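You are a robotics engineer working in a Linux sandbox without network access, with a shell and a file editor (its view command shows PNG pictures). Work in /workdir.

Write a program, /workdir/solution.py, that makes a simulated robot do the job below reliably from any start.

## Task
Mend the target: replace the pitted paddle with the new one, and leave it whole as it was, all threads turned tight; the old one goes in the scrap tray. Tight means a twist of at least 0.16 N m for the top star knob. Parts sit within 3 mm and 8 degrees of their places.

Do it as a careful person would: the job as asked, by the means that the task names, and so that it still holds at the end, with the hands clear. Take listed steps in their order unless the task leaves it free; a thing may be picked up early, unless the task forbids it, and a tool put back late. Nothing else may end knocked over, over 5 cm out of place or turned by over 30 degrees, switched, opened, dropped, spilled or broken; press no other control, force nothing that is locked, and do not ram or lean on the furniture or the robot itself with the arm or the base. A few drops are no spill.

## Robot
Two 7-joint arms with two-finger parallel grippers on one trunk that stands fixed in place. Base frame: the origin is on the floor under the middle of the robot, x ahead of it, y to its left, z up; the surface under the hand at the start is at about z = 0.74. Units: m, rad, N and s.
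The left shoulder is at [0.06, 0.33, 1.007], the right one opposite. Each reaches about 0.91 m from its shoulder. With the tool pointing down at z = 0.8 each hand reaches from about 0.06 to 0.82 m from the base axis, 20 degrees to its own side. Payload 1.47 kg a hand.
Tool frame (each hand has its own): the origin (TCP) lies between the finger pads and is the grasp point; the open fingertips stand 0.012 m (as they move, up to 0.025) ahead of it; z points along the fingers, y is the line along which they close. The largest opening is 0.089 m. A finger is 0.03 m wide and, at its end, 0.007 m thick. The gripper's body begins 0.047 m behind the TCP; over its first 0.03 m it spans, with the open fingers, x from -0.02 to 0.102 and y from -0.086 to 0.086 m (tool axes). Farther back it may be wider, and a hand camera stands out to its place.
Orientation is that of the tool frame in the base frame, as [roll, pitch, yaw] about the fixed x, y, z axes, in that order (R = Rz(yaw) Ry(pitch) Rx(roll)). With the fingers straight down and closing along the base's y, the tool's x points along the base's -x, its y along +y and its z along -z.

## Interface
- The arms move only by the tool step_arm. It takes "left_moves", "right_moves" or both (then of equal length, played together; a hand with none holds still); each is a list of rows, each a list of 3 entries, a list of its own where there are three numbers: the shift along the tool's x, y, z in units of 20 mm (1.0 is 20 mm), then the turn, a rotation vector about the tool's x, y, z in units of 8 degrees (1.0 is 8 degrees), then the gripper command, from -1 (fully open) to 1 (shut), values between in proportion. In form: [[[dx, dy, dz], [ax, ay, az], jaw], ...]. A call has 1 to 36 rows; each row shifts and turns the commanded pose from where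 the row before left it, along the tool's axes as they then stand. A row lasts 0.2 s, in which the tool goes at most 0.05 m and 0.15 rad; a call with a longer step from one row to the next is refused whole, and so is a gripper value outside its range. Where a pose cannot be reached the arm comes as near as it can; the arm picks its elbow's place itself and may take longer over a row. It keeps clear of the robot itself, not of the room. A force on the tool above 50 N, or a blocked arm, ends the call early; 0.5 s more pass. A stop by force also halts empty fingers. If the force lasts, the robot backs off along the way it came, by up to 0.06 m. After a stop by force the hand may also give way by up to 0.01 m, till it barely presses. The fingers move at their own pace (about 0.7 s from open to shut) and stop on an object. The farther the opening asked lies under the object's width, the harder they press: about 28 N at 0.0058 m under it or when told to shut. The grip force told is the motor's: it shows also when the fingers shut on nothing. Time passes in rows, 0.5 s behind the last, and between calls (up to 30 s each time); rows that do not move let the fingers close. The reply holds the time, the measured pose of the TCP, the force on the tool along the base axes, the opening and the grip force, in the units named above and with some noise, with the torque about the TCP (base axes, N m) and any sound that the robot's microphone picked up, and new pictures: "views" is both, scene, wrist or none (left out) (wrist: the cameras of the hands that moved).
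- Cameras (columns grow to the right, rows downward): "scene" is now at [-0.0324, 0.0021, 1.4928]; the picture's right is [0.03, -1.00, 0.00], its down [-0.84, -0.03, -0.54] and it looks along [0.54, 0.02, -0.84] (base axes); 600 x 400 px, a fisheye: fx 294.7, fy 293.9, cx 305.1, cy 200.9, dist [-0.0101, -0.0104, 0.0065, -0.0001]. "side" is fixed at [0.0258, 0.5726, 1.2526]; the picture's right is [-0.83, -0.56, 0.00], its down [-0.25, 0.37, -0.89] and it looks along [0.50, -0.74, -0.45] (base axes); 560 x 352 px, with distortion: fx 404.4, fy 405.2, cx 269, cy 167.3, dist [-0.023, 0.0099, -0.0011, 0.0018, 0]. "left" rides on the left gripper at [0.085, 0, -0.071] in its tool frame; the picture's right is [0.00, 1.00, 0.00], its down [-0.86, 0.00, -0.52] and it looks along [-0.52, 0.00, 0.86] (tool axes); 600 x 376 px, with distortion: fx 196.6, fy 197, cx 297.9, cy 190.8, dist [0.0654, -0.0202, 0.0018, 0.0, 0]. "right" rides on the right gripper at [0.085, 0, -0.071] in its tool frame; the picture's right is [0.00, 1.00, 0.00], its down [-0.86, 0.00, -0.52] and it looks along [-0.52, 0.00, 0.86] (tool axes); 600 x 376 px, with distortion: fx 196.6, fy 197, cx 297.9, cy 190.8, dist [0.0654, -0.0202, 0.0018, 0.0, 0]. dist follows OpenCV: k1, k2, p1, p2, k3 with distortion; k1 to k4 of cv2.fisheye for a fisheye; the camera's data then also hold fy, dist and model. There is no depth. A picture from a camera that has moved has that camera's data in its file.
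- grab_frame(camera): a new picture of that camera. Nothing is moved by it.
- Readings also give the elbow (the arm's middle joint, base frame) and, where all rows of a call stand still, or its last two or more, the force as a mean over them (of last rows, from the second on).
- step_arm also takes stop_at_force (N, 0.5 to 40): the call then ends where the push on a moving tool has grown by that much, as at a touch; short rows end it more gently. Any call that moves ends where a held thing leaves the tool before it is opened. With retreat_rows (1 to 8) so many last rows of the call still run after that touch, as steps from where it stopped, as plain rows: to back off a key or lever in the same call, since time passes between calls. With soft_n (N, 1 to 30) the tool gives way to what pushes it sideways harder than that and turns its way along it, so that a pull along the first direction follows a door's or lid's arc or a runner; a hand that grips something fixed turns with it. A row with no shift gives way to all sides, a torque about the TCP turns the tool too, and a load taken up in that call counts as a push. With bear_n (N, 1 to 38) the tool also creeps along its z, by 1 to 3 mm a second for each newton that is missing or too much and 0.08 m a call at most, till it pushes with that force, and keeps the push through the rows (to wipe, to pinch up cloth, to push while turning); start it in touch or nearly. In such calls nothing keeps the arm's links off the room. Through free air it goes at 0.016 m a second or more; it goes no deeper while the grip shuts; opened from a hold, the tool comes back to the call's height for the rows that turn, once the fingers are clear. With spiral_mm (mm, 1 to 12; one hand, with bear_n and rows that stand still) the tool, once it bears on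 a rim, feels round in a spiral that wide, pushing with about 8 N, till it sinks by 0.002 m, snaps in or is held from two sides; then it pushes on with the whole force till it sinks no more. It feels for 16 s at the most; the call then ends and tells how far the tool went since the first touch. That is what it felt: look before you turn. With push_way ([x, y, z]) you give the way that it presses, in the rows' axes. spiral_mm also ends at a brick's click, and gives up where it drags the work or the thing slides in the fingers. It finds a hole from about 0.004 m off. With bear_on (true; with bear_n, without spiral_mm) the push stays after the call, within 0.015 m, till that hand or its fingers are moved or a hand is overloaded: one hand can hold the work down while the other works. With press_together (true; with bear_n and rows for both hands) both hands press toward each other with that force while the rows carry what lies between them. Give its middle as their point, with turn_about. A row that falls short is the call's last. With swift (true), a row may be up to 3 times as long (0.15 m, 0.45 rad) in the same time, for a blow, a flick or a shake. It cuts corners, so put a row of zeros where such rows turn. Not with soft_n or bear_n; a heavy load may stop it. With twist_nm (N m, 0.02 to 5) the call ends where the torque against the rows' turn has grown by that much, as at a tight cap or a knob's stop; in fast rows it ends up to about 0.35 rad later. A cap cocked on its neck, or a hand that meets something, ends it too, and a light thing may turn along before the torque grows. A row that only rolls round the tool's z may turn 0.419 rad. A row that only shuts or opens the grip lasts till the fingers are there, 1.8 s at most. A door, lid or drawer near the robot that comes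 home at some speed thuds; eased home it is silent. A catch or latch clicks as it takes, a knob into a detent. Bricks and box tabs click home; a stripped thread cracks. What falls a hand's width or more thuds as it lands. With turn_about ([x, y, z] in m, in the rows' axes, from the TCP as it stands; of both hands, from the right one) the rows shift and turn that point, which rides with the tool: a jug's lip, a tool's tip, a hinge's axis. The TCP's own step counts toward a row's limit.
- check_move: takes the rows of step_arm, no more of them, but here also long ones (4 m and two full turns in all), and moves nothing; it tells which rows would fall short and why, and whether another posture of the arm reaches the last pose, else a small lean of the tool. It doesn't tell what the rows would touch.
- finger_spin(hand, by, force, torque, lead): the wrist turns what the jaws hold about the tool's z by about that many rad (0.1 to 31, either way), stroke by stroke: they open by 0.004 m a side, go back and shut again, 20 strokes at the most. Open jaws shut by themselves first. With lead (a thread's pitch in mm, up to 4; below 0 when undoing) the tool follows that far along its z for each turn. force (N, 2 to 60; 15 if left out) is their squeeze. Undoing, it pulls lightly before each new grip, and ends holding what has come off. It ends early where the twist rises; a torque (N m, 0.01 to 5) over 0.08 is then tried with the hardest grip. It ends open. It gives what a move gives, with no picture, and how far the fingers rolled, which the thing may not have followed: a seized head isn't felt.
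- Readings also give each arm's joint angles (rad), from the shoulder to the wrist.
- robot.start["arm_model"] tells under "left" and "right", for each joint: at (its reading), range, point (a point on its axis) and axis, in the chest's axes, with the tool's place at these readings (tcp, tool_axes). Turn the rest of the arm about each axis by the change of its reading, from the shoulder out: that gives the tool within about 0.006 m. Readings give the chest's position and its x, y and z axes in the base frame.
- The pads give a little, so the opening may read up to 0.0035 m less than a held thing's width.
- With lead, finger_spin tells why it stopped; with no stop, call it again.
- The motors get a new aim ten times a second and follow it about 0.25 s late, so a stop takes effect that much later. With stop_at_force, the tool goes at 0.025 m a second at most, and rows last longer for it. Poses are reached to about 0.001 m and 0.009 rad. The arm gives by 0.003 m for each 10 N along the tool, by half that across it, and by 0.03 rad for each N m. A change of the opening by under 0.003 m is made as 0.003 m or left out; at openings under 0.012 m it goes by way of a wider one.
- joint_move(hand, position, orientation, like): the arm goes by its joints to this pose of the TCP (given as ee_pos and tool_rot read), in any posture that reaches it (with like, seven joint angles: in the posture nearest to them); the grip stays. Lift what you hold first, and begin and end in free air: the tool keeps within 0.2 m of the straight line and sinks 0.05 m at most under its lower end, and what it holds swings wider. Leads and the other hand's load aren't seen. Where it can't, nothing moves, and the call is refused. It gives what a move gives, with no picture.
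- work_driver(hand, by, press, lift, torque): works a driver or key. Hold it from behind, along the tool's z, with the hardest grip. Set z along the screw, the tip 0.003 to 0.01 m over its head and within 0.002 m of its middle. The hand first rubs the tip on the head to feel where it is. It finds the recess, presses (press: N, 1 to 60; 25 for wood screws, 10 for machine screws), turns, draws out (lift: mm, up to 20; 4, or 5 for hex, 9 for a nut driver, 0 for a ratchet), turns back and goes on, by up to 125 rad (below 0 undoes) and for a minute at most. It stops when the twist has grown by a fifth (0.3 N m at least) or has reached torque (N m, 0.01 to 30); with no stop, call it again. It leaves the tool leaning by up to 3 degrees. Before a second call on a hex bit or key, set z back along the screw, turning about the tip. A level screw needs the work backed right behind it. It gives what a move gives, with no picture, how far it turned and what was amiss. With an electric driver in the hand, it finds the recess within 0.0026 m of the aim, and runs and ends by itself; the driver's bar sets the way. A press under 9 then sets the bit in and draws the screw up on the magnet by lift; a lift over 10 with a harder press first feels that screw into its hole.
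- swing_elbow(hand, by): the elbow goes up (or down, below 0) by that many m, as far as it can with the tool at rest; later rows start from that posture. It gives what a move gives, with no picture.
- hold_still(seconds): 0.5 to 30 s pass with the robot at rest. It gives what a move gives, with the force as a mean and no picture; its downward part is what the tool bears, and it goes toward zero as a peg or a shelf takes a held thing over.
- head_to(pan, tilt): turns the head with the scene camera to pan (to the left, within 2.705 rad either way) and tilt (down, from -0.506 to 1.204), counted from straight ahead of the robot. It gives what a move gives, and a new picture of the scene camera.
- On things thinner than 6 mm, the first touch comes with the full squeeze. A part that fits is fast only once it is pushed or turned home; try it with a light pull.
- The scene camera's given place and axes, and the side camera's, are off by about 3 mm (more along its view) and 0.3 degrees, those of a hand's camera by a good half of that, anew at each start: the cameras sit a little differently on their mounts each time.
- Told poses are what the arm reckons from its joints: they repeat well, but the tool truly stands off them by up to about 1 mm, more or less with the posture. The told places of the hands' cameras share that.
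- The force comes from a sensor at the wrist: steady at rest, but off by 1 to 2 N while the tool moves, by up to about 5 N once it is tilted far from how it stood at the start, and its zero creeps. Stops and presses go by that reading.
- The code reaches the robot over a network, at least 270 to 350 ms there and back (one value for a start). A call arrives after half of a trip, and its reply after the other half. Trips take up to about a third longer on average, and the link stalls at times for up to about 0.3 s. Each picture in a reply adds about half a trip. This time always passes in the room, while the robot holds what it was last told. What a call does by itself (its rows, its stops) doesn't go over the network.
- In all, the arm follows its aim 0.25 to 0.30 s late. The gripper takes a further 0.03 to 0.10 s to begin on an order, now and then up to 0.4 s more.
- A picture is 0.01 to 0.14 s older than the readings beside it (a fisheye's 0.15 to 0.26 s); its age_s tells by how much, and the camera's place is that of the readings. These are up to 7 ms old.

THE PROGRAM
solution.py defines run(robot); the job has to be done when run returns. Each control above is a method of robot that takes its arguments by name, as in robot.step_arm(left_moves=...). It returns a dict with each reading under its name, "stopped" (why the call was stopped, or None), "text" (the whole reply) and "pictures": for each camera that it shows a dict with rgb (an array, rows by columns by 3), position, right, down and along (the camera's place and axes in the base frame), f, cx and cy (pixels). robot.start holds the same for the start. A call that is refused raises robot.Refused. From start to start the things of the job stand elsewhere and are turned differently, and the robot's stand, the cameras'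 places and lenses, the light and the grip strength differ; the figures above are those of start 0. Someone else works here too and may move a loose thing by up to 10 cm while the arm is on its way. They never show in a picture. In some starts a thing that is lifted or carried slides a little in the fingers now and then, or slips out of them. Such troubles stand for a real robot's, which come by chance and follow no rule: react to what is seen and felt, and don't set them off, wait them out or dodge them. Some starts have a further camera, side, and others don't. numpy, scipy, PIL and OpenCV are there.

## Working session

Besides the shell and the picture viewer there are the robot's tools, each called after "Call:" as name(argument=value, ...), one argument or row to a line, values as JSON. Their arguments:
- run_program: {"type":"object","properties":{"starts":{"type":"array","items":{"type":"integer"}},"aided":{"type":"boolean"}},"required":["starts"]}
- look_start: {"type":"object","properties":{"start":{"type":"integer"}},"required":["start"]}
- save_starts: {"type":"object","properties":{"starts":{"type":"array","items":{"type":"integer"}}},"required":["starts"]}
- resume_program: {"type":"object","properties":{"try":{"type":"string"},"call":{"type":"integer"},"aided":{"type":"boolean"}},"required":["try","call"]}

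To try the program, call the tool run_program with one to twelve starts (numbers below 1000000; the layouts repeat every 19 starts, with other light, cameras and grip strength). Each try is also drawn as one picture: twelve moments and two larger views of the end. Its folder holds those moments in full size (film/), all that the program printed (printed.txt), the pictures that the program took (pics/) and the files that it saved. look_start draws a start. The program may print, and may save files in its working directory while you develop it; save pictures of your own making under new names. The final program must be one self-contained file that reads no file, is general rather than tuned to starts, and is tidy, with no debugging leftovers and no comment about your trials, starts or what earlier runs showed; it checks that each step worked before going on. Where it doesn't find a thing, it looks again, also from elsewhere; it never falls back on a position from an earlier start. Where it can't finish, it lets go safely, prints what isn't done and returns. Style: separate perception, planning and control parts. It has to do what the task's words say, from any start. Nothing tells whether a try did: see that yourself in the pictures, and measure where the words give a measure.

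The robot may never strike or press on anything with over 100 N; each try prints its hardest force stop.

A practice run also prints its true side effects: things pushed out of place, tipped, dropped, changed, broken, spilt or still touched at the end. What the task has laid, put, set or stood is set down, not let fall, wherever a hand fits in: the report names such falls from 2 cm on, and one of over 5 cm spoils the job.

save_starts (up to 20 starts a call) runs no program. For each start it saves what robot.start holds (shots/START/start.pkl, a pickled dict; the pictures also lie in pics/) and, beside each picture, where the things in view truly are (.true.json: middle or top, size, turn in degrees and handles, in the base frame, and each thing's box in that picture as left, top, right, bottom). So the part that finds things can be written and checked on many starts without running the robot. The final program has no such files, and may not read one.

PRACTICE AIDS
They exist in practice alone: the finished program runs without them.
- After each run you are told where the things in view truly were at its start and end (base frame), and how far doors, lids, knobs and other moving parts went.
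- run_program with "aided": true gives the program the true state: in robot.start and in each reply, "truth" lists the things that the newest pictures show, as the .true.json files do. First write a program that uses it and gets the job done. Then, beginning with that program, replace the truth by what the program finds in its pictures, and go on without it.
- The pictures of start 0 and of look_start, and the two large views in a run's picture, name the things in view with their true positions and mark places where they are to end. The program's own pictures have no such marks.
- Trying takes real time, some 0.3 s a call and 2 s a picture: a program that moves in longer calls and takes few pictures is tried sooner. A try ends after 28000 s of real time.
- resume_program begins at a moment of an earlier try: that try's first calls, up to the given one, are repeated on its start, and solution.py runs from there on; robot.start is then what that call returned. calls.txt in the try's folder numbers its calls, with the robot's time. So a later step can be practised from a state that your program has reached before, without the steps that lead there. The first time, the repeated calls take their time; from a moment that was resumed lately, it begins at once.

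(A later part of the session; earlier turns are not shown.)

Call:
run_program(
  starts=[20,25,33,35,29,31,37,30,21,24,26,28],
  aided=true,
)

```text
start 20: the program ran to its end; ended at 605 s after 245 calls; force stops 0; side effects: none; picture: runs/018_start20/film.png
truly, at the start (base frame, m): target stand middle [0.392, -0.056, 0.826], turned -19.0 degrees; white paddle middle [0.43, -0.069, 0.789], turned -19.0 degrees; brass sleeve middle [0.392, -0.056, 0.813], turned -19.0 degrees; new paddle middle [0.284, -0.213, 0.756], turned -28.0 degrees; brass sleeve middle [0.392, -0.056, 0.861], turned -19.0 degrees; yellow paddle middle [0.43, -0.069, 0.884], turned -19.0 degrees; top star knob middle [0.392, -0.056, 0.914], turned -19.0 degrees; pitted paddle middle [0.354, -0.043, 0.837], turned 161.0 degrees; scrap tray top [0.385, 0.19, 0.744], turned -90.0 degrees; scrap tray middle [0.385, 0.19, 0.755], turned -90.0 degrees; wooden peg block middle [0.383, -0.225, 0.765], turned -94.0 degrees; mop box middle [0.395, -0.38, 0.748], turned -86.0 degrees; patch pack middle [0.295, -0.38, 0.749], turned -86.0 degrees
truly, at the end (base frame, m): target stand middle [0.392, -0.055, 0.826], turned -18.0 degrees; white paddle middle [0.43, -0.068, 0.789], turned -18.0 degrees; brass sleeve middle [0.391, -0.055, 0.813], turned -19.0 degrees; new paddle middle [0.353, -0.042, 0.836], turned 161.0 degrees; brass sleeve middle [0.391, -0.055, 0.861], turned 166.0 degrees; yellow paddle middle [0.43, -0.067, 0.884], turned -17.0 degrees; top star knob middle [0.392, -0.055, 0.914], turned -134.0 degrees; pitted paddle middle [0.383, 0.192, 0.763], turned 58.0 degrees; scrap tray top [0.385, 0.19, 0.744], turned -90.0 degrees; patch pack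 middle [0.295, -0.38, 0.749], turned -86.0 degrees; mop box middle [0.395, -0.38, 0.748], turned -86.0 degrees; wooden peg block middle [0.383, -0.225, 0.765], turned -94.0 degrees; mailer left inner wall middle [0.33, -0.508, 0.741], turned to 0.0 degrees (shut 90.0, open 0.0); mailer left wall top middle [0.33, -0.54, 0.741], turned to 0.0 degrees (shut 90.0, open 0.0); mailer left outer wall middle [0.33, -0.572, 0.741], turned to -0.0 degrees (shut 90.0, open 0.0); mailer left front ear middle [0.246, -0.58, 0.741], turned to -0.0 degrees (shut 90.0, open 0.0)
truly, parts that move: mailer left inner wall turns from 90 (shut) to 0 (open) degrees: 0 at the start, 0 to 0 on the way, 0 at the end; mailer left wall top turns from 90 (shut) to 0 (open) degrees: 0 at the start, 0 to 0 on the way, 0 at the end; mailer left outer wall turns from 90 (shut) to 0 (open) degrees: -0 at the start, -0 to -0 on the way, -0 at the end; mailer left front ear turns from 90 (shut) to 0 (open) degrees: -0 at the start, -0 to -0 on the way, -0 at the end; mailer left lid wing turns from 90 (shut) to 0 (open) degrees: 0 at the start, 0 to 0 on the way, 0 at the end; mailer left back ear turns from 90 (shut) to 0 (open) degrees: 0 at the start, 0 to 0 on the way, 0 at the end

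start 25: the program ran to its end; ended at 693 s after 282 calls; force stops 0; side effects: none; picture: runs/018_start25/film.png
truly, at the start (base frame, m): target stand middle [0.474, -0.197, 0.826], turned -100.0 degrees; white paddle middle [0.467, -0.237, 0.789], turned -100.0 degrees; brass sleeve middle [0.474, -0.197, 0.813], turned -100.0 degrees; new paddle middle [0.437, -0.457, 0.746], turned -12.0 degrees; brass sleeve middle [0.474, -0.197, 0.861], turned -100.0 degrees; yellow paddle middle [0.467, -0.237, 0.884], turned -100.0 degrees; top star knob middle [0.474, -0.197, 0.914], turned -100.0 degrees; pitted paddle middle [0.482, -0.157, 0.837], turned 80.0 degrees; scrap tray top [0.435, 0.04, 0.744], turned -90.0 degrees; wooden peg block middle [0.504, -0.391, 0.765], turned -101.0 degrees; scrap tray middle [0.435, 0.04, 0.755], turned -90.0 degrees; mop box middle [0.445, -0.531, 0.748], turned -86.0 degrees; patch pack middle [0.345, -0.53, 0.749], turned -86.0 degrees; mailer left inner wall middle [0.38, -0.658, 0.741], turned to 0.0 degrees (shut 90.0, open 0.0); target leaflet middle [0.793, -0.106, 0.873], turned -98.0 degrees
truly, at the end (base frame, m): target stand middle [0.475, -0.197, 0.826], turned -100.0 degrees; white paddle middle [0.468, -0.236, 0.789], turned -100.0 degrees; brass sleeve middle [0.475, -0.197, 0.813], turned -100.0 degrees; new paddle middle [0.482, -0.157, 0.836], turned 80.0 degrees; brass sleeve middle [0.475, -0.197, 0.861], turned 12.0 degrees; yellow paddle middle [0.468, -0.237, 0.884], turned -100.0 degrees; top star knob middle [0.475, -0.197, 0.914], turned -110.0 degrees; pitted paddle middle [0.437, 0.043, 0.763], turned 45.0 degrees; scrap tray top [0.435, 0.04, 0.744], turned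 -90.0 degrees; patch pack middle [0.345, -0.53, 0.749], turned -86.0 degrees; wooden peg block middle [0.504, -0.391, 0.765], turned -102.0 degrees; mop box middle [0.445, -0.534, 0.748], turned -84.0 degrees
truly, parts that move: mailer left inner wall turns from 90 (shut) to 0 (open) degrees: 0 at the start, 0 to 0 on the way, 0 at the end; mailer left lid wing turns from 90 (shut) to 0 (open) degrees: 0 at the start, 0 to 0 on the way, 0 at the end; mailer back wall turns from 90 (shut) to 0 (open) degrees: -0 at the start, -0 to -0 on the way, -0 at the end; mailer lid turns from 90 (shut) to 0 (open) degrees: -0 at the start, -0 to -0 on the way, -0 at the end; mailer left wall top turns from 90 (shut) to 0 (open) degrees: 0 at the start, 0 to 0 on the way, 0 at the end; mailer left back ear turns from 90 (shut) to 0 (open) degrees: 0 at the start, 0 to 0 on the way, 0 at the end; mailer left outer wall turns from 90 (shut) to 0 (open) degrees: -0 at the start, -0 to -0 on the way, -0 at the end; mailer left front ear turns from 90 (shut) to 0 (open) degrees: -0 at the start, -0 to -0 on the way, -0 at the end
285 Trying to put on the new paddle: there is no room to grip the new paddle
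313 Trying to put on the new paddle: the part slipped out of the fingers

start 33: the program ran to its end; ended at 650 s after 254 calls; force stops 0; side effects: none; picture: runs/018_start33/film.png
truly, at the start (base frame, m): target stand middle [0.475, -0.221, 0.826], turned -96.0 degrees; white paddle middle [0.471, -0.261, 0.789], turned -96.0 degrees; brass sleeve middle [0.475, -0.221, 0.813], turned -96.0 degrees; new paddle middle [0.315, -0.508, 0.746], turned -159.0 degrees; brass sleeve middle [0.475, -0.22, 0.861], turned -96.0 degrees; yellow paddle middle [0.471, -0.261, 0.884], turned -96.0 degrees; top star knob middle [0.475, -0.221, 0.914], turned -96.0 degrees; pitted paddle middle [0.479, -0.181, 0.837], turned 84.0 degrees; scrap tray top [0.385, -0.01, 0.744], turned -90.0 degrees; scrap tray middle [0.385, -0.01, 0.755], turned -90.0 degrees; wooden peg block middle [0.398, -0.424, 0.765], turned -92.0 degrees; mop box middle [0.395, -0.58, 0.748], turned -86.0 degrees; patch pack middle [0.296, -0.584, 0.749], turned -86.0 degrees; mailer left inner wall middle [0.33, -0.708, 0.741], turned to 0.0 degrees (shut 90.0, open 0.0)
truly, at the end (base frame, m): target stand middle [0.474, -0.221, 0.826], turned -96.0 degrees; white paddle middle [0.47, -0.261, 0.789], turned -95.0 degrees; brass sleeve middle [0.474, -0.221, 0.813], turned -95.0 degrees; new paddle middle [0.478, -0.181, 0.836], turned 85.0 degrees; brass sleeve middle [0.474, -0.221, 0.861], turned -80.0 degrees; yellow paddle middle [0.471, -0.261, 0.884], turned -95.0 degrees; top star knob middle [0.474, -0.221, 0.914], turned -83.0 degrees; pitted paddle middle [0.386, -0.01, 0.763], turned 44.0 degrees; scrap tray top [0.385, -0.01, 0.744], turned -90.0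 degrees; wooden peg block middle [0.398, -0.424, 0.765], turned -92.0 degrees; patch pack middle [0.296, -0.584, 0.749], turned -86.0 degrees; mop box middle [0.395, -0.58, 0.748], turned -86.0 degrees
truly, parts that move: mailer left inner wall turns from 90 (shut) to 0 (open) degrees: 0 at the start, 0 to 0 on the way, 0 at the end; mailer left wall top turns from 90 (shut) to 0 (open) degrees: 0 at the start, 0 to 0 on the way, 0 at the end; mailer left lid wing turns from 90 (shut) to 0 (open) degrees: 0 at the start, 0 to 0 on the way, 0 at the end; mailer left outer wall turns from 90 (shut) to 0 (open) degrees: -0 at the start, -0 to -0 on the way, -0 at the end; mailer left back ear turns from 90 (shut) to 0 (open) degrees: 0 at the start, 0 to 0 on the way, 0 at the end; mailer left front ear turns from 90 (shut) to 0 (open) degrees: -0 at the start, -0 to -0 on the way, -0 at the end
316 Trying to put on the new paddle: the part slipped out of the fingers
407 Trying to put back the sleeve: the upper sleeve is not where it was

start 35: the program ran to its end; ended at 628 s after 251 calls; force stops 0; side effects: none; picture: runs/018_start35/film.png
truly, at the start (base frame, m): target stand middle [0.559, -0.15, 0.826], turned -98.0 degrees; white paddle middle [0.554, -0.19, 0.789], turned -98.0 degrees; brass sleeve middle [0.559, -0.15, 0.813], turned -98.0 degrees; new paddle middle [0.405, -0.349, 0.755], turned 104.0 degrees; brass sleeve middle [0.559, -0.149, 0.861], turned -98.0 degrees; yellow paddle middle [0.554, -0.19, 0.884], turned -98.0 degrees; top star knob middle [0.559, -0.15, 0.914], turned -98.0 degrees; pitted paddle middle [0.565, -0.11, 0.836], turned 82.0 degrees; scrap tray top [0.435, 0.09, 0.744], turned -90.0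 degrees; scrap tray middle [0.435, 0.09, 0.755], turned -90.0 degrees; wooden peg block middle [0.399, -0.32, 0.765], turned -84.0 degrees; patch pack middle [0.345, -0.48, 0.749], turned -86.0 degrees; mop box middle [0.445, -0.48, 0.748], turned -86.0 degrees
truly, at the end (base frame, m): target stand middle [0.559, -0.15, 0.826], turned -98.0 degrees; white paddle middle [0.554, -0.189, 0.789], turned -97.0 degrees; brass sleeve middle [0.56, -0.149, 0.813], turned -97.0 degrees; new paddle middle [0.565, -0.11, 0.836], turned 82.0 degrees; brass sleeve middle [0.56, -0.15, 0.861], turned -108.0 degrees; yellow paddle middle [0.554, -0.19, 0.884], turned -97.0 degrees; top star knob middle [0.559, -0.15, 0.914], turned 176.0 degrees; pitted paddle middle [0.437, 0.092, 0.763], turned 48.0 degrees; scrap tray top [0.435, 0.09, 0.744], turned -90.0 degrees; wooden peg block middle [0.399, -0.32, 0.765], turned -84.0 degrees; patch pack middle [0.345, -0.48, 0.749], turned -86.0 degrees; mop box middle [0.445, -0.48, 0.748], turned -86.0 degrees; mailer left inner wall middle [0.38, -0.608, 0.741], turned to 0.0 degrees (shut 90.0, open 0.0)
truly, parts that move: mailer left inner wall turns from 90 (shut) to 0 (open) degrees: 0 at the start, 0 to 0 on the way, 0 at the end; mailer left wall top turns from 90 (shut) to 0 (open) degrees: 0 at the start, 0 to 0 on the way, 0 at the end; mailer left lid wing turns from 90 (shut) to 0 (open) degrees: 0 at the start, 0 to 0 on the way, 0 at the end; mailer left outer wall turns from 90 (shut) to 0 (open) degrees: -0 at the start, -0 to -0 on the way, -0 at the end; mailer left back ear turns from 90 (shut) to 0 (open) degrees: 0 at the start, 0 to 0 on the way, 0 at the end
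356 Trying to put back the sleeve: the upper sleeve is not where it was

start 29: the program ran to its end; ended at 697 s after 286 calls; force stops 0; side effects: none; picture: runs/018_start29/film.png
truly, at the start (base frame, m): target stand middle [0.628, -0.038, 0.826], turned -87.0 degrees; white paddle middle [0.63, -0.078, 0.789], turned -87.0 degrees; brass sleeve middle [0.628, -0.038, 0.813], turned -87.0 degrees; new paddle middle [0.487, -0.199, 0.765], turned 147.0 degrees; brass sleeve middle [0.628, -0.037, 0.861], turned -87.0 degrees; yellow paddle middle [0.63, -0.078, 0.884], turned -87.0 degrees; top star knob middle [0.628, -0.038, 0.914], turned -87.0 degrees; pitted paddle middle [0.626, 0.003, 0.837], turned 93.0 degrees; scrap tray top [0.535, 0.19, 0.744], turned -90.0 degrees; wooden peg block middle [0.558, -0.235, 0.765], turned -75.0 degrees; patch pack middle [0.445, -0.38, 0.749], turned -86.0 degrees; mop box middle [0.545, -0.38, 0.748], turned -86.0 degrees; scrap tray middle [0.535, 0.19, 0.755], turned -90.0 degrees
truly, at the end (base frame, m): target stand middle [0.626, -0.038, 0.826], turned -87.0 degrees; white paddle middle [0.628, -0.078, 0.789], turned -87.0 degrees; brass sleeve middle [0.626, -0.038, 0.813], turned -87.0 degrees; new paddle middle [0.625, 0.003, 0.836], turned 91.0 degrees; brass sleeve middle [0.626, -0.038, 0.861], turned -98.0 degrees; yellow paddle middle [0.628, -0.078, 0.884], turned -88.0 degrees; top star knob middle [0.626, -0.038, 0.914], turned -118.0 degrees; pitted paddle middle [0.534, 0.193, 0.763], turned 48.0 degrees; scrap tray top [0.535, 0.19, 0.744], turned -90.0 degrees; patch pack middle [0.445, -0.38, 0.749], turned -86.0 degrees; mop box middle [0.545, -0.38,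 0.748], turned -86.0 degrees; mailer left inner wall middle [0.48, -0.508, 0.741], turned to 0.0 degrees (shut 90.0, open 0.0); mailer left front ear middle [0.396, -0.58, 0.741], turned to -0.0 degrees (shut 90.0, open 0.0); mailer left wall top middle [0.48, -0.54, 0.741], turned to 0.0 degrees (shut 90.0, open 0.0); wooden peg block middle [0.558, -0.235, 0.765], turned -75.0 degrees; mailer left outer wall middle [0.48, -0.572, 0.741], turned to -0.0 degrees (shut 90.0, open 0.0)
truly, parts that move: mailer left inner wall turns from 90 (shut) to 0 (open) degrees: 0 at the start, 0 to 0 on the way, 0 at the end; mailer left front ear turns from 90 (shut) to 0 (open) degrees: -0 at the start, -0 to -0 on the way, -0 at the end; mailer left wall top turns from 90 (shut) to 0 (open) degrees: 0 at the start, 0 to 0 on the way, 0 at the end; mailer left outer wall turns from 90 (shut) to 0 (open) degrees: -0 at the start, -0 to -0 on the way, -0 at the end; mailer left back ear turns from 90 (shut) to 0 (open) degrees: 0 at the start, 0 to 0 on the way, 0 at the end
112 Trying to unscrew the knob: the knob is caught
152 Trying to unscrew the knob: the knob is caught

start 31: the program ran to its end; ended at 763 s after 278 calls; force stops 0; side effects: none; picture: runs/018_start31/film.png
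truly, at the start (base frame, m): target stand middle [0.532, -0.103, 0.826], turned -55.0 degrees; white paddle middle [0.555, -0.136, 0.789], turned -55.0 degrees; brass sleeve middle [0.532, -0.103, 0.813], turned -55.0 degrees; new paddle middle [0.453, -0.315, 0.773], turned -105.0 degrees; brass sleeve middle [0.532, -0.103, 0.861], turned -55.0 degrees; yellow paddle middle [0.555, -0.136, 0.884], turned -55.0 degrees; top star knob middle [0.532, -0.103, 0.914], turned -55.0 degrees; pitted paddle middle [0.509, -0.07, 0.836], turned 125.0 degrees; scrap tray top [0.535, 0.14, 0.744], turned -90.0 degrees; scrap tray middle [0.535, 0.14, 0.755], turned -90.0 degrees; wooden peg block middle [0.51, -0.311, 0.765], turned -90.0 degrees
truly, at the end (base frame, m): target stand middle [0.532, -0.103, 0.826], turned -55.0 degrees; white paddle middle [0.555, -0.136, 0.789], turned -55.0 degrees; brass sleeve middle [0.532, -0.103, 0.813], turned -55.0 degrees; new paddle middle [0.509, -0.07, 0.836], turned 124.0 degrees; brass sleeve middle [0.532, -0.103, 0.861], turned 77.0 degrees; yellow paddle middle [0.555, -0.136, 0.884], turned -54.0 degrees; top star knob middle [0.532, -0.103, 0.914], turned -77.0 degrees; pitted paddle middle [0.534, 0.141, 0.763], turned 44.0 degrees; scrap tray top [0.535, 0.14, 0.744], turned -90.0 degrees; patch pack middle [0.445, -0.43, 0.749], turned -86.0 degrees; wooden peg block middle [0.51, -0.311, 0.765], turned -90.0 degrees; mop box middle [0.545, -0.43, 0.748], turned -86.0 degrees; mailer left inner wall middle [0.48, -0.558, 0.741], turned to 0.0 degrees (shut 90.0, open 0.0)
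truly, parts that move: mailer left inner wall turns from 90 (shut) to 0 (open) degrees: 0 at the start, 0 to 0 on the way, 0 at the end; mailer left wall top turns from 90 (shut) to 0 (open) degrees: 0 at the start, 0 to 0 on the way, 0 at the end; mailer left back ear turns from 90 (shut) to 0 (open) degrees: 0 at the start, 0 to 0 on the way, 0 at the end; mailer left outer wall turns from 90 (shut) to 0 (open) degrees: -0 at the start, -0 to -0 on the way, -0 at the end; mailer left front ear turns from 90 (shut) to 0 (open) degrees: -0 at the start, -0 to -0 on the way, -0 at the end
327 Trying to put on the new paddle: the fingers did not get hold of the new paddle
368 Trying to put on the new paddle: the fingers did not get hold of the new paddle

start 37: the program ran to its end; ended at 592 s after 242 calls; force stops 0; side effects: none; picture: runs/018_start37/film.png
truly, at the start (base frame, m): target stand middle [0.392, -0.096, 0.826], turned -113.0 degrees; white paddle middle [0.377, -0.133, 0.789], turned -113.0 degrees; brass sleeve middle [0.392, -0.096, 0.813], turned -113.0 degrees; new paddle middle [0.51, -0.321, 0.773], turned -43.0 degrees; brass sleeve middle [0.393, -0.096, 0.861], turned -113.0 degrees; yellow paddle middle [0.377, -0.133, 0.884], turned -113.0 degrees; top star knob middle [0.392, -0.096, 0.914], turned -113.0 degrees; pitted paddle middle [0.408, -0.059, 0.836], turned 67.0 degrees; scrap tray top [0.435, 0.14, 0.744], turned -90.0 degrees; scrap tray middle [0.435, 0.14, 0.755], turned -90.0 degrees; wooden peg block middle [0.488, -0.303, 0.765], turned -86.0 degrees
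truly, at the end (base frame, m): target stand middle [0.392, -0.096, 0.826], turned -113.0 degrees; white paddle middle [0.377, -0.133, 0.789], turned -113.0 degrees; brass sleeve middle [0.393, -0.096, 0.813], turned -112.0 degrees; new paddle middle [0.407, -0.058, 0.836], turned 68.0 degrees; brass sleeve middle [0.392, -0.096, 0.861], turned 57.0 degrees; yellow paddle middle [0.376, -0.133, 0.884], turned -114.0 degrees; top star knob middle [0.392, -0.096, 0.914], turned -139.0 degrees; pitted paddle middle [0.434, 0.143, 0.763], turned 52.0 degrees; scrap tray top [0.435, 0.14, 0.744], turned -90.0 degrees; patch pack middle [0.345, -0.43, 0.749], turned -86.0 degrees; mop box middle [0.445, -0.43, 0.748], turned -86.0 degrees; wooden peg block middle [0.488, -0.303, 0.765], turned -86.0 degrees; mailer left inner wall middle [0.38, -0.558, 0.741], turned to 0.0 degrees (shut 90.0, open 0.0); mailer left wall top middle [0.38, -0.59, 0.741], turned to 0.0 degrees (shut 90.0, open 0.0); mailer left outer wall middle [0.38, -0.622, 0.741], turned to -0.0 degrees (shut 90.0, open 0.0); mailer left front ear middle [0.296, -0.63, 0.741], turned to -0.0 degrees (shut 90.0, open 0.0)
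truly, parts that move: mailer left inner wall turns from 90 (shut) to 0 (open) degrees: 0 at the start, 0 to 0 on the way, 0 at the end; mailer left wall top turns from 90 (shut) to 0 (open) degrees: 0 at the start, 0 to 0 on the way, 0 at the end; mailer left outer wall turns from 90 (shut) to 0 (open) degrees: -0 at the start, -0 to -0 on the way, -0 at the end; mailer left front ear turns from 90 (shut) to 0 (open) degrees: -0 at the start, -0 to -0 on the way, -0 at the end; mailer left lid wing turns from 90 (shut) to 0 (open) degrees: 0 at the start, 0 to 0 on the way, 0 at the end; mailer left back ear turns from 90 (shut) to 0 (open) degrees: 0 at the start, 0 to 0 on the way, 0 at the end

start 30: the program ran to its end; ended at 591 s after 240 calls; force stops 0; side effects: none; picture: runs/018_start30/film.png
truly, at the start (base frame, m): target stand middle [0.622, -0.082, 0.826], turned -98.0 degrees; white paddle middle [0.616, -0.122, 0.789], turned -98.0 degrees; brass sleeve middle [0.622, -0.082, 0.813], turned -98.0 degrees; new paddle middle [0.478, -0.295, 0.765], turned -166.0 degrees; brass sleeve middle [0.622, -0.082, 0.861], turned -98.0 degrees; yellow paddle middle [0.616, -0.122, 0.884], turned -98.0 degrees; top star knob middle [0.622, -0.082, 0.914], turned -98.0 degrees; pitted paddle middle [0.627, -0.042, 0.836], turned 82.0 degrees; scrap tray top [0.535, 0.14, 0.744], turned -90.0 degrees; scrap tray middle [0.535, 0.14, 0.755], turned -90.0 degrees
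truly, at the end (base frame, m): target stand middle [0.622, -0.081, 0.826], turned -98.0 degrees; white paddle middle [0.617, -0.121, 0.789], turned -98.0 degrees; brass sleeve middle [0.622, -0.081, 0.813], turned -97.0 degrees; new paddle middle [0.628, -0.041, 0.836], turned 83.0 degrees; brass sleeve middle [0.622, -0.081, 0.861], turned -106.0 degrees; yellow paddle middle [0.617, -0.121, 0.884], turned -98.0 degrees; top star knob middle [0.622, -0.081, 0.914], turned -74.0 degrees; pitted paddle middle [0.535, 0.144, 0.763], turned 46.0 degrees; scrap tray top [0.535, 0.14, 0.744], turned -90.0 degrees; patch pack middle [0.445, -0.43, 0.749], turned -86.0 degrees; mop box middle [0.545, -0.43, 0.748], turned -86.0 degrees; mailer left inner wall middle [0.48, -0.558, 0.741], turned to 0.0 degrees (shut 90.0, open 0.0)
truly, parts that move: mailer left inner wall turns from 90 (shut) to 0 (open) degrees: 0 at the start, 0 to 0 on the way, 0 at the end; mailer left wall top turns from 90 (shut) to 0 (open) degrees: 0 at the start, 0 to 0 on the way, 0 at the end; mailer left back ear turns from 90 (shut) to 0 (open) degrees: 0 at the start, 0 to 0 on the way, 0 at the end; mailer left outer wall turns from 90 (shut) to 0 (open) degrees: -0 at the start, -0 to -0 on the way, -0 at the end
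330 Trying to put back the sleeve: the upper sleeve is not where it was

start 21: the program ran to its end; ended at 602 s after 236 calls; force stops 0; side effects: none; picture: runs/018_start21/film.png
truly, at the start (base frame, m): target stand middle [0.454, -0.075, 0.826], turned -98.0 degrees; white paddle middle [0.449, -0.115, 0.789], turned -98.0 degrees; brass sleeve middle [0.454, -0.075, 0.813], turned -98.0 degrees; new paddle middle [0.278, -0.196, 0.759], turned -65.0 degrees; brass sleeve middle [0.454, -0.075, 0.861], turned -98.0 degrees; yellow paddle middle [0.449, -0.115, 0.884], turned -98.0 degrees; top star knob middle [0.454, -0.075, 0.914], turned -98.0 degrees; pitted paddle middle [0.46, -0.035, 0.837], turned 82.0 degrees; scrap tray top [0.435, 0.14, 0.744], turned -90.0 degrees; wooden peg block middle [0.402, -0.288, 0.765], turned -80.0 degrees; scrap tray middle [0.435, 0.14, 0.755], turned -90.0 degrees; patch pack middle [0.345, -0.43, 0.749], turned -86.0 degrees
truly, at the end (base frame, m): target stand middle [0.455, -0.075, 0.826], turned -98.0 degrees; white paddle middle [0.449, -0.115, 0.789], turned -98.0 degrees; brass sleeve middle [0.455, -0.075, 0.813], turned -98.0 degrees; new paddle middle [0.46, -0.035, 0.836], turned 83.0 degrees; brass sleeve middle [0.455, -0.075, 0.861], turned 88.0 degrees; yellow paddle middle [0.45, -0.115, 0.884], turned -97.0 degrees; top star knob middle [0.455, -0.075, 0.914], turned 160.0 degrees; pitted paddle middle [0.438, 0.142, 0.763], turned 51.0 degrees; scrap tray top [0.435, 0.14, 0.744], turned -90.0 degrees; patch pack middle [0.345, -0.43, 0.749], turned -86.0 degrees; wooden peg block middle [0.402, -0.288, 0.765], turned -80.0 degrees; mop box middle [0.445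, -0.43, 0.748], turned -86.0 degrees; mailer left inner wall middle [0.38, -0.558, 0.741], turned to 0.0 degrees (shut 90.0, open 0.0); mailer left wall top middle [0.38, -0.59, 0.741], turned to 0.0 degrees (shut 90.0, open 0.0); mailer left outer wall middle [0.38, -0.622, 0.741], turned to -0.0 degrees (shut 90.0, open 0.0); mailer left front ear middle [0.296, -0.63, 0.741], turned to -0.0 degrees (shut 90.0, open 0.0)
truly, parts that move: mailer left inner wall turns from 90 (shut) to 0 (open) degrees: 0 at the start, 0 to 0 on the way, 0 at the end; mailer left wall top turns from 90 (shut) to 0 (open) degrees: 0 at the start, 0 to 0 on the way, 0 at the end; mailer left outer wall turns from 90 (shut) to 0 (open) degrees: -0 at the start, -0 to -0 on the way, -0 at the end; mailer left front ear turns from 90 (shut) to 0 (open) degrees: -0 at the start, -0 to -0 on the way, -0 at the end; mailer left lid wing turns from 90 (shut) to 0 (open) degrees: 0 at the start, 0 to 0 on the way, 0 at the end; mailer left back ear turns from 90 (shut) to 0 (open) degrees: 0 at the start, 0 to 0 on the way, 0 at the end

start 24: the program ran to its end; ended at 586 s after 250 calls; force stops 0; side effects: none; picture: runs/018_start24/film.png
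truly, at the start (base frame, m): target stand middle [0.621, -0.069, 0.826], turned -98.0 degrees; white paddle middle [0.615, -0.109, 0.789], turned -98.0 degrees; brass sleeve middle [0.621, -0.069, 0.813], turned -98.0 degrees; new paddle middle [0.453, -0.145, 0.759], turned 136.0 degrees; brass sleeve middle [0.621, -0.069, 0.861], turned -98.0 degrees; yellow paddle middle [0.615, -0.109, 0.884], turned -98.0 degrees; top star knob middle [0.621, -0.069, 0.914], turned -98.0 degrees; pitted paddle middle [0.626, -0.029, 0.836], turned 82.0 degrees; scrap tray top [0.485, 0.14, 0.744], turned -90.0 degrees; scrap tray middle [0.485, 0.14, 0.755], turned -90.0 degrees; wooden peg block middle [0.49, -0.27, 0.765], turned -90.0 degrees
truly, at the end (base frame, m): target stand middle [0.62, -0.069, 0.826], turned -97.0 degrees; white paddle middle [0.615, -0.109, 0.789], turned -98.0 degrees; brass sleeve middle [0.62, -0.069, 0.813], turned -98.0 degrees; new paddle middle [0.626, -0.029, 0.836], turned 82.0 degrees; brass sleeve middle [0.62, -0.069, 0.861], turned -5.0 degrees; yellow paddle middle [0.615, -0.109, 0.884], turned -98.0 degrees; top star knob middle [0.62, -0.069, 0.914], turned 154.0 degrees; pitted paddle middle [0.485, 0.142, 0.763], turned 48.0 degrees; scrap tray top [0.485, 0.141, 0.744], turned -90.0 degrees; patch pack middle [0.395, -0.43, 0.749], turned -86.0 degrees; mop box middle [0.495, -0.43, 0.748], turned -86.0 degrees; wooden peg block middle [0.49, -0.27, 0.765], turned -90.0 degrees; mailer left inner wall middle [0.43, -0.558, 0.741], turned to 0.0 degrees (shut 90.0, open 0.0); mailer left wall top middle [0.43, -0.59, 0.741], turned to 0.0 degrees (shut 90.0, open 0.0); mailer left front ear middle [0.346, -0.63, 0.741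], turned to -0.0 degrees (shut 90.0, open 0.0)
truly, parts that move: mailer left inner wall turns from 90 (shut) to 0 (open) degrees: 0 at the start, 0 to 0 on the way, 0 at the end; mailer left wall top turns from 90 (shut) to 0 (open) degrees: 0 at the start, 0 to 0 on the way, 0 at the end; mailer left front ear turns from 90 (shut) to 0 (open) degrees: -0 at the start, -0 to -0 on the way, -0 at the end; mailer left back ear turns from 90 (shut) to 0 (open) degrees: 0 at the start, 0 to 0 on the way, 0 at the end; mailer left lid wing turns from 90 (shut) to 0 (open) degrees: 0 at the start, 0 to 0 on the way, 0 at the end
138 Trying to unscrew the knob: the knob is caught

start 26: the program ran to its end; ended at 570 s after 232 calls; force stops 0; side effects: none; picture: runs/018_start26/film.png
truly, at the start (base frame, m): target stand middle [0.372, -0.078, 0.826], turned -105.0 degrees; white paddle middle [0.362, -0.117, 0.789], turned -105.0 degrees; brass sleeve middle [0.372, -0.078, 0.813], turned -105.0 degrees; new paddle middle [0.262, -0.239, 0.759], turned -100.0 degrees; brass sleeve middle [0.373, -0.078, 0.861], turned -105.0 degrees; yellow paddle middle [0.362, -0.117, 0.884], turned -105.0 degrees; top star knob middle [0.372, -0.078, 0.914], turned -105.0 degrees; pitted paddle middle [0.383, -0.039, 0.836], turned 75.0 degrees; scrap tray top [0.385, 0.14, 0.744], turned -90.0 degrees; scrap tray middle [0.385, 0.14, 0.755], turned -90.0 degrees; wooden peg block middle [0.39, -0.27, 0.765], turned -90.0 degrees; mop box middle [0.395, -0.43, 0.748], turned -86.0 degrees; patch pack middle [0.295, -0.43, 0.749], turned -86.0 degrees; target leaflet middle [0.659, -0.07, 0.873], turned -104.0 degrees
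truly, at the end (base frame, m): target stand middle [0.372, -0.078, 0.826], turned -105.0 degrees; white paddle middle [0.362, -0.116, 0.789], turned -105.0 degrees; brass sleeve middle [0.372, -0.077, 0.813], turned -105.0 degrees; new paddle middle [0.383, -0.039, 0.836], turned 75.0 degrees; brass sleeve middle [0.373, -0.078, 0.861], turned -42.0 degrees; yellow paddle middle [0.362, -0.117, 0.884], turned -104.0 degrees; top star knob middle [0.372, -0.078, 0.914], turned -74.0 degrees; pitted paddle middle [0.386, 0.143, 0.763], turned 55.0 degrees; scrap tray top [0.385, 0.14, 0.744], turned -90.0 degrees; patch pack middle [0.295, -0.43, 0.749], turned -86.0 degrees; mop box middle [0.395, -0.43, 0.748], turned -86.0 degrees; wooden peg block middle [0.39, -0.27, 0.765], turned -90.0 degrees; mailer left inner wall middle [0.33, -0.558, 0.741], turned to 0.0 degrees (shut 90.0, open 0.0); mailer left wall top middle [0.33, -0.59, 0.741], turned to 0.0 degrees (shut 90.0, open 0.0); mailer left outer wall middle [0.33, -0.622, 0.741], turned to -0.0 degrees (shut 90.0, open 0.0)
truly, parts that move: mailer left inner wall turns from 90 (shut) to 0 (open) degrees: 0 at the start, 0 to 0 on the way, 0 at the end; mailer left wall top turns from 90 (shut) to 0 (open) degrees: 0 at the start, 0 to 0 on the way, 0 at the end; mailer left outer wall turns from 90 (shut) to 0 (open) degrees: -0 at the start, -0 to -0 on the way, -0 at the end; mailer left lid wing turns from 90 (shut) to 0 (open) degrees: 0 at the start, 0 to 0 on the way, 0 at the end; mailer left back ear turns from 90 (shut) to 0 (open) degrees: 0 at the start, 0 to 0 on the way, 0 at the end

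start 28: the program ran to its end; ended at 615 s after 246 calls; force stops 0; side effects: none; picture: runs/018_start28/film.png
truly, at the start (base frame, m): target stand middle [0.488, -0.082, 0.826], turned -72.0 degrees; white paddle middle [0.501, -0.12, 0.789], turned -72.0 degrees; brass sleeve middle [0.488, -0.082, 0.813], turned -72.0 degrees; new paddle middle [0.443, -0.276, 0.773], turned 179.0 degrees; brass sleeve middle [0.488, -0.081, 0.861], turned -72.0 degrees; yellow paddle middle [0.501, -0.12, 0.884], turned -72.0 degrees; top star knob middle [0.488, -0.082, 0.914], turned -72.0 degrees; pitted paddle middle [0.476, -0.043, 0.836], turned 108.0 degrees; scrap tray top [0.435, 0.14, 0.744], turned -90.0 degrees; scrap tray middle [0.435, 0.14, 0.755], turned -90.0 degrees; wooden peg block middle [0.42, -0.284, 0.765], turned -106.0 degrees; patch pack middle [0.345, -0.43, 0.749], turned -86.0 degrees
truly, at the end (base frame, m): target stand middle [0.489, -0.081, 0.826], turned -72.0 degrees; white paddle middle [0.501, -0.119, 0.789], turned -72.0 degrees; brass sleeve middle [0.488, -0.081, 0.813], turned -73.0 degrees; new paddle middle [0.476, -0.043, 0.836], turned 108.0 degrees; brass sleeve middle [0.488, -0.081, 0.861], turned -31.0 degrees; yellow paddle middle [0.501, -0.119, 0.884], turned -72.0 degrees; top star knob middle [0.489, -0.081, 0.914], turned -112.0 degrees; pitted paddle middle [0.436, 0.144, 0.763], turned 52.0 degrees; scrap tray top [0.435, 0.14, 0.744], turned -90.0 degrees; patch pack middle [0.345, -0.43, 0.749], turned -86.0 degrees; wooden peg block middle [0.42, -0.287, 0.765], turned -107.0 degrees; mop box middle [0.445, -0.43, 0.748], turned -86.0 degrees; mailer left inner wall middle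 [0.38, -0.558, 0.741], turned to 0.0 degrees (shut 90.0, open 0.0); mailer left wall top middle [0.38, -0.59, 0.741], turned to 0.0 degrees (shut 90.0, open 0.0); mailer left outer wall middle [0.38, -0.622, 0.741], turned to -0.0 degrees (shut 90.0, open 0.0); mailer left front ear middle [0.296, -0.63, 0.741], turned to -0.0 degrees (shut 90.0, open 0.0)
truly, parts that move: mailer left inner wall turns from 90 (shut) to 0 (open) degrees: 0 at the start, 0 to 0 on the way, 0 at the end; mailer left wall top turns from 90 (shut) to 0 (open) degrees: 0 at the start, 0 to 0 on the way, 0 at the end; mailer left outer wall turns from 90 (shut) to 0 (open) degrees: -0 at the start, -0 to -0 on the way, -0 at the end; mailer left front ear turns from 90 (shut) to 0 (open) degrees: -0 at the start, -0 to -0 on the way, -0 at the end; mailer left lid wing turns from 90 (shut) to 0 (open) degrees: 0 at the start, 0 to 0 on the way, 0 at the end; mailer left back ear turns from 90 (shut) to 0 (open) degrees: 0 at the start, 0 to 0 on the way, 0 at the end
344 Trying to put back the sleeve: the fingers did not get hold of the upper sleeve
```

```bash
cd /workdir; python3 dev/sum.py 018
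```

```text
20 (L1) ok t 605.1 cpu 24 seek 2 Tz ['0.28'] 7 side 6.7 heard []  
     199.4 grip_on yellow paddle change [1.2 0.7 0.1 0.1 0.3 0.2] share 0.95 at [0.455 0.049 0.962] err [-3.1 0.5 0.7] yaw -0.4/0 tilt 7.4/5
     228.7 grip_on upper sleeve change [ 3.1 0.8 -1.3 0. 3.4 0. ] share 0.97 at [ 0.253 -0.109 0.964] err [-0.2 0.5 0.6] yaw -30.0/-37 tilt 3.2/2
21 (L2) ok t 602.2 cpu 28 seek 2 Tz ['0.28'] 5 side 5.5 heard []  
     256.1 grip_on upper sleeve change [-0.4 -0.2 -1.5 0.1 1.3 -0. ] share 0.96 at [0.29 0.011 0.965] err [ 3. -2. 1.7] yaw -90.1/-93 tilt 1.2/0
24 (L5) ok t 585.7 cpu 29 seek 3 Tz ['0.28'] 7 side 4.7 heard []  
     138.0  unscrew the knob: the knob is caught
     189.5 grip_on knob change [ 0.7 -0.3 1.3 -0.1 0.2 -20.5] share 0.50 at [ 0.491 -0.072 0.963] err [ 1. -0.1 -0.5] yaw -69.5/-9 tilt 0.3/0
     252.8 grip_on upper sleeve change [ 1.3 -0.4 0.9 -0.1 0.7 0.1] share 0.55 at [ 0.504 -0.012 0.962] err [-0.2 0.2 0.7] yaw -90.1/-89 tilt 0.5/2
     439.5 grip_on knob change [ 1.4 -0.4 0.6 0.1 0.6 -3.2] share 0.59 at [ 0.619 -0.069 0.964] err [ 0.1 -0.4 -0.2] yaw 148.0/149 tilt 0.5/1
25 (L6) ok t 693.0 cpu 33 seek 3 Tz ['0.3'] 6 side 6.5 heard []  
     284.9  put on the new paddle: there is no room to grip the new paddle
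     312.6  put on the new paddle: the part slipped out of the fingers
     339.9  put on the new paddle: the part slipped out of the fingers
     545.9 grip_on knob change [-0.9 0.3 -1. 0.1 0.8 0.1] share 0.59 at [ 0.477 -0.197 0.964] err [ 1.2 0.3 -0.2] yaw -162.5/-103 tilt 1.0/1
26 (L7) ok t 569.7 cpu 25 seek 2 Tz ['0.27'] 7 side 3.8 heard []  
28 (L9) ok t 615.1 cpu 30 seek 3 Tz ['0.29'] 7 side 6.9 heard []  
     344.0  put back the sleeve: the fingers did not get hold of the upper sleeve
29 (L10) ok t 697.0 cpu 37 seek 3 Tz ['0.3'] 7 side 5.4 heard []  
     112.3  unscrew the knob: the knob is caught
     152.3  unscrew the knob: the knob is caught
     208.2  unscrew the knob: the knob is caught
     417.6  put back the sleeve: the upper sleeve is not where it was
30 (L11) ok t 590.8 cpu 27 seek 4 Tz ['0.25'] 6 side 7.7 heard [] NONE 
     329.7  put back the sleeve: the upper sleeve is not where it was
31 (L12) ok t 762.4 cpu 50 seek 4 Tz ['0.3'] 7 side 6.3 heard []  
     258.4 grip_on upper sleeve change [ 1.3 -0.1 3.5 -0. 0.4 -0.1] share 0.92 at [ 0.395 -0.036 0.959] err [-0.3 0.1 -0.6] yaw -59.9/-67 tilt 0.6/1
     327.1  put on the new paddle: the fingers did not get hold of the new paddle
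     368.3  put on the new paddle: the fingers did not get hold of the new paddle
     409.2  put on the new paddle: the fingers did not get hold of the new paddle
33 (L14) ok t 650.0 cpu 35 seek 2 Tz ['0.28'] 5 side 6.5 heard []  
     315.7  put on the new paddle: the part slipped out of the fingers
     406.9  put back the sleeve: the upper sleeve is not where it was
35 (L16) ok t 627.7 cpu 26 seek 3 Tz ['0.27'] 5 side 4.2 heard []  
     231.3 grip_on upper sleeve change [-0.1 -0.5 -1. -0. 9.4 0.1] share 0.59 at [ 0.444 -0.073 0.963] err [ 0.4 -1.4 1. ] yaw -90.4/-96 tilt 9.4/2
     356.1  put back the sleeve: the upper sleeve is not where it was
37 (L18) ok t 591.9 cpu 25 seek 3 Tz ['0.26'] 7 side 4.4 heard []  
```

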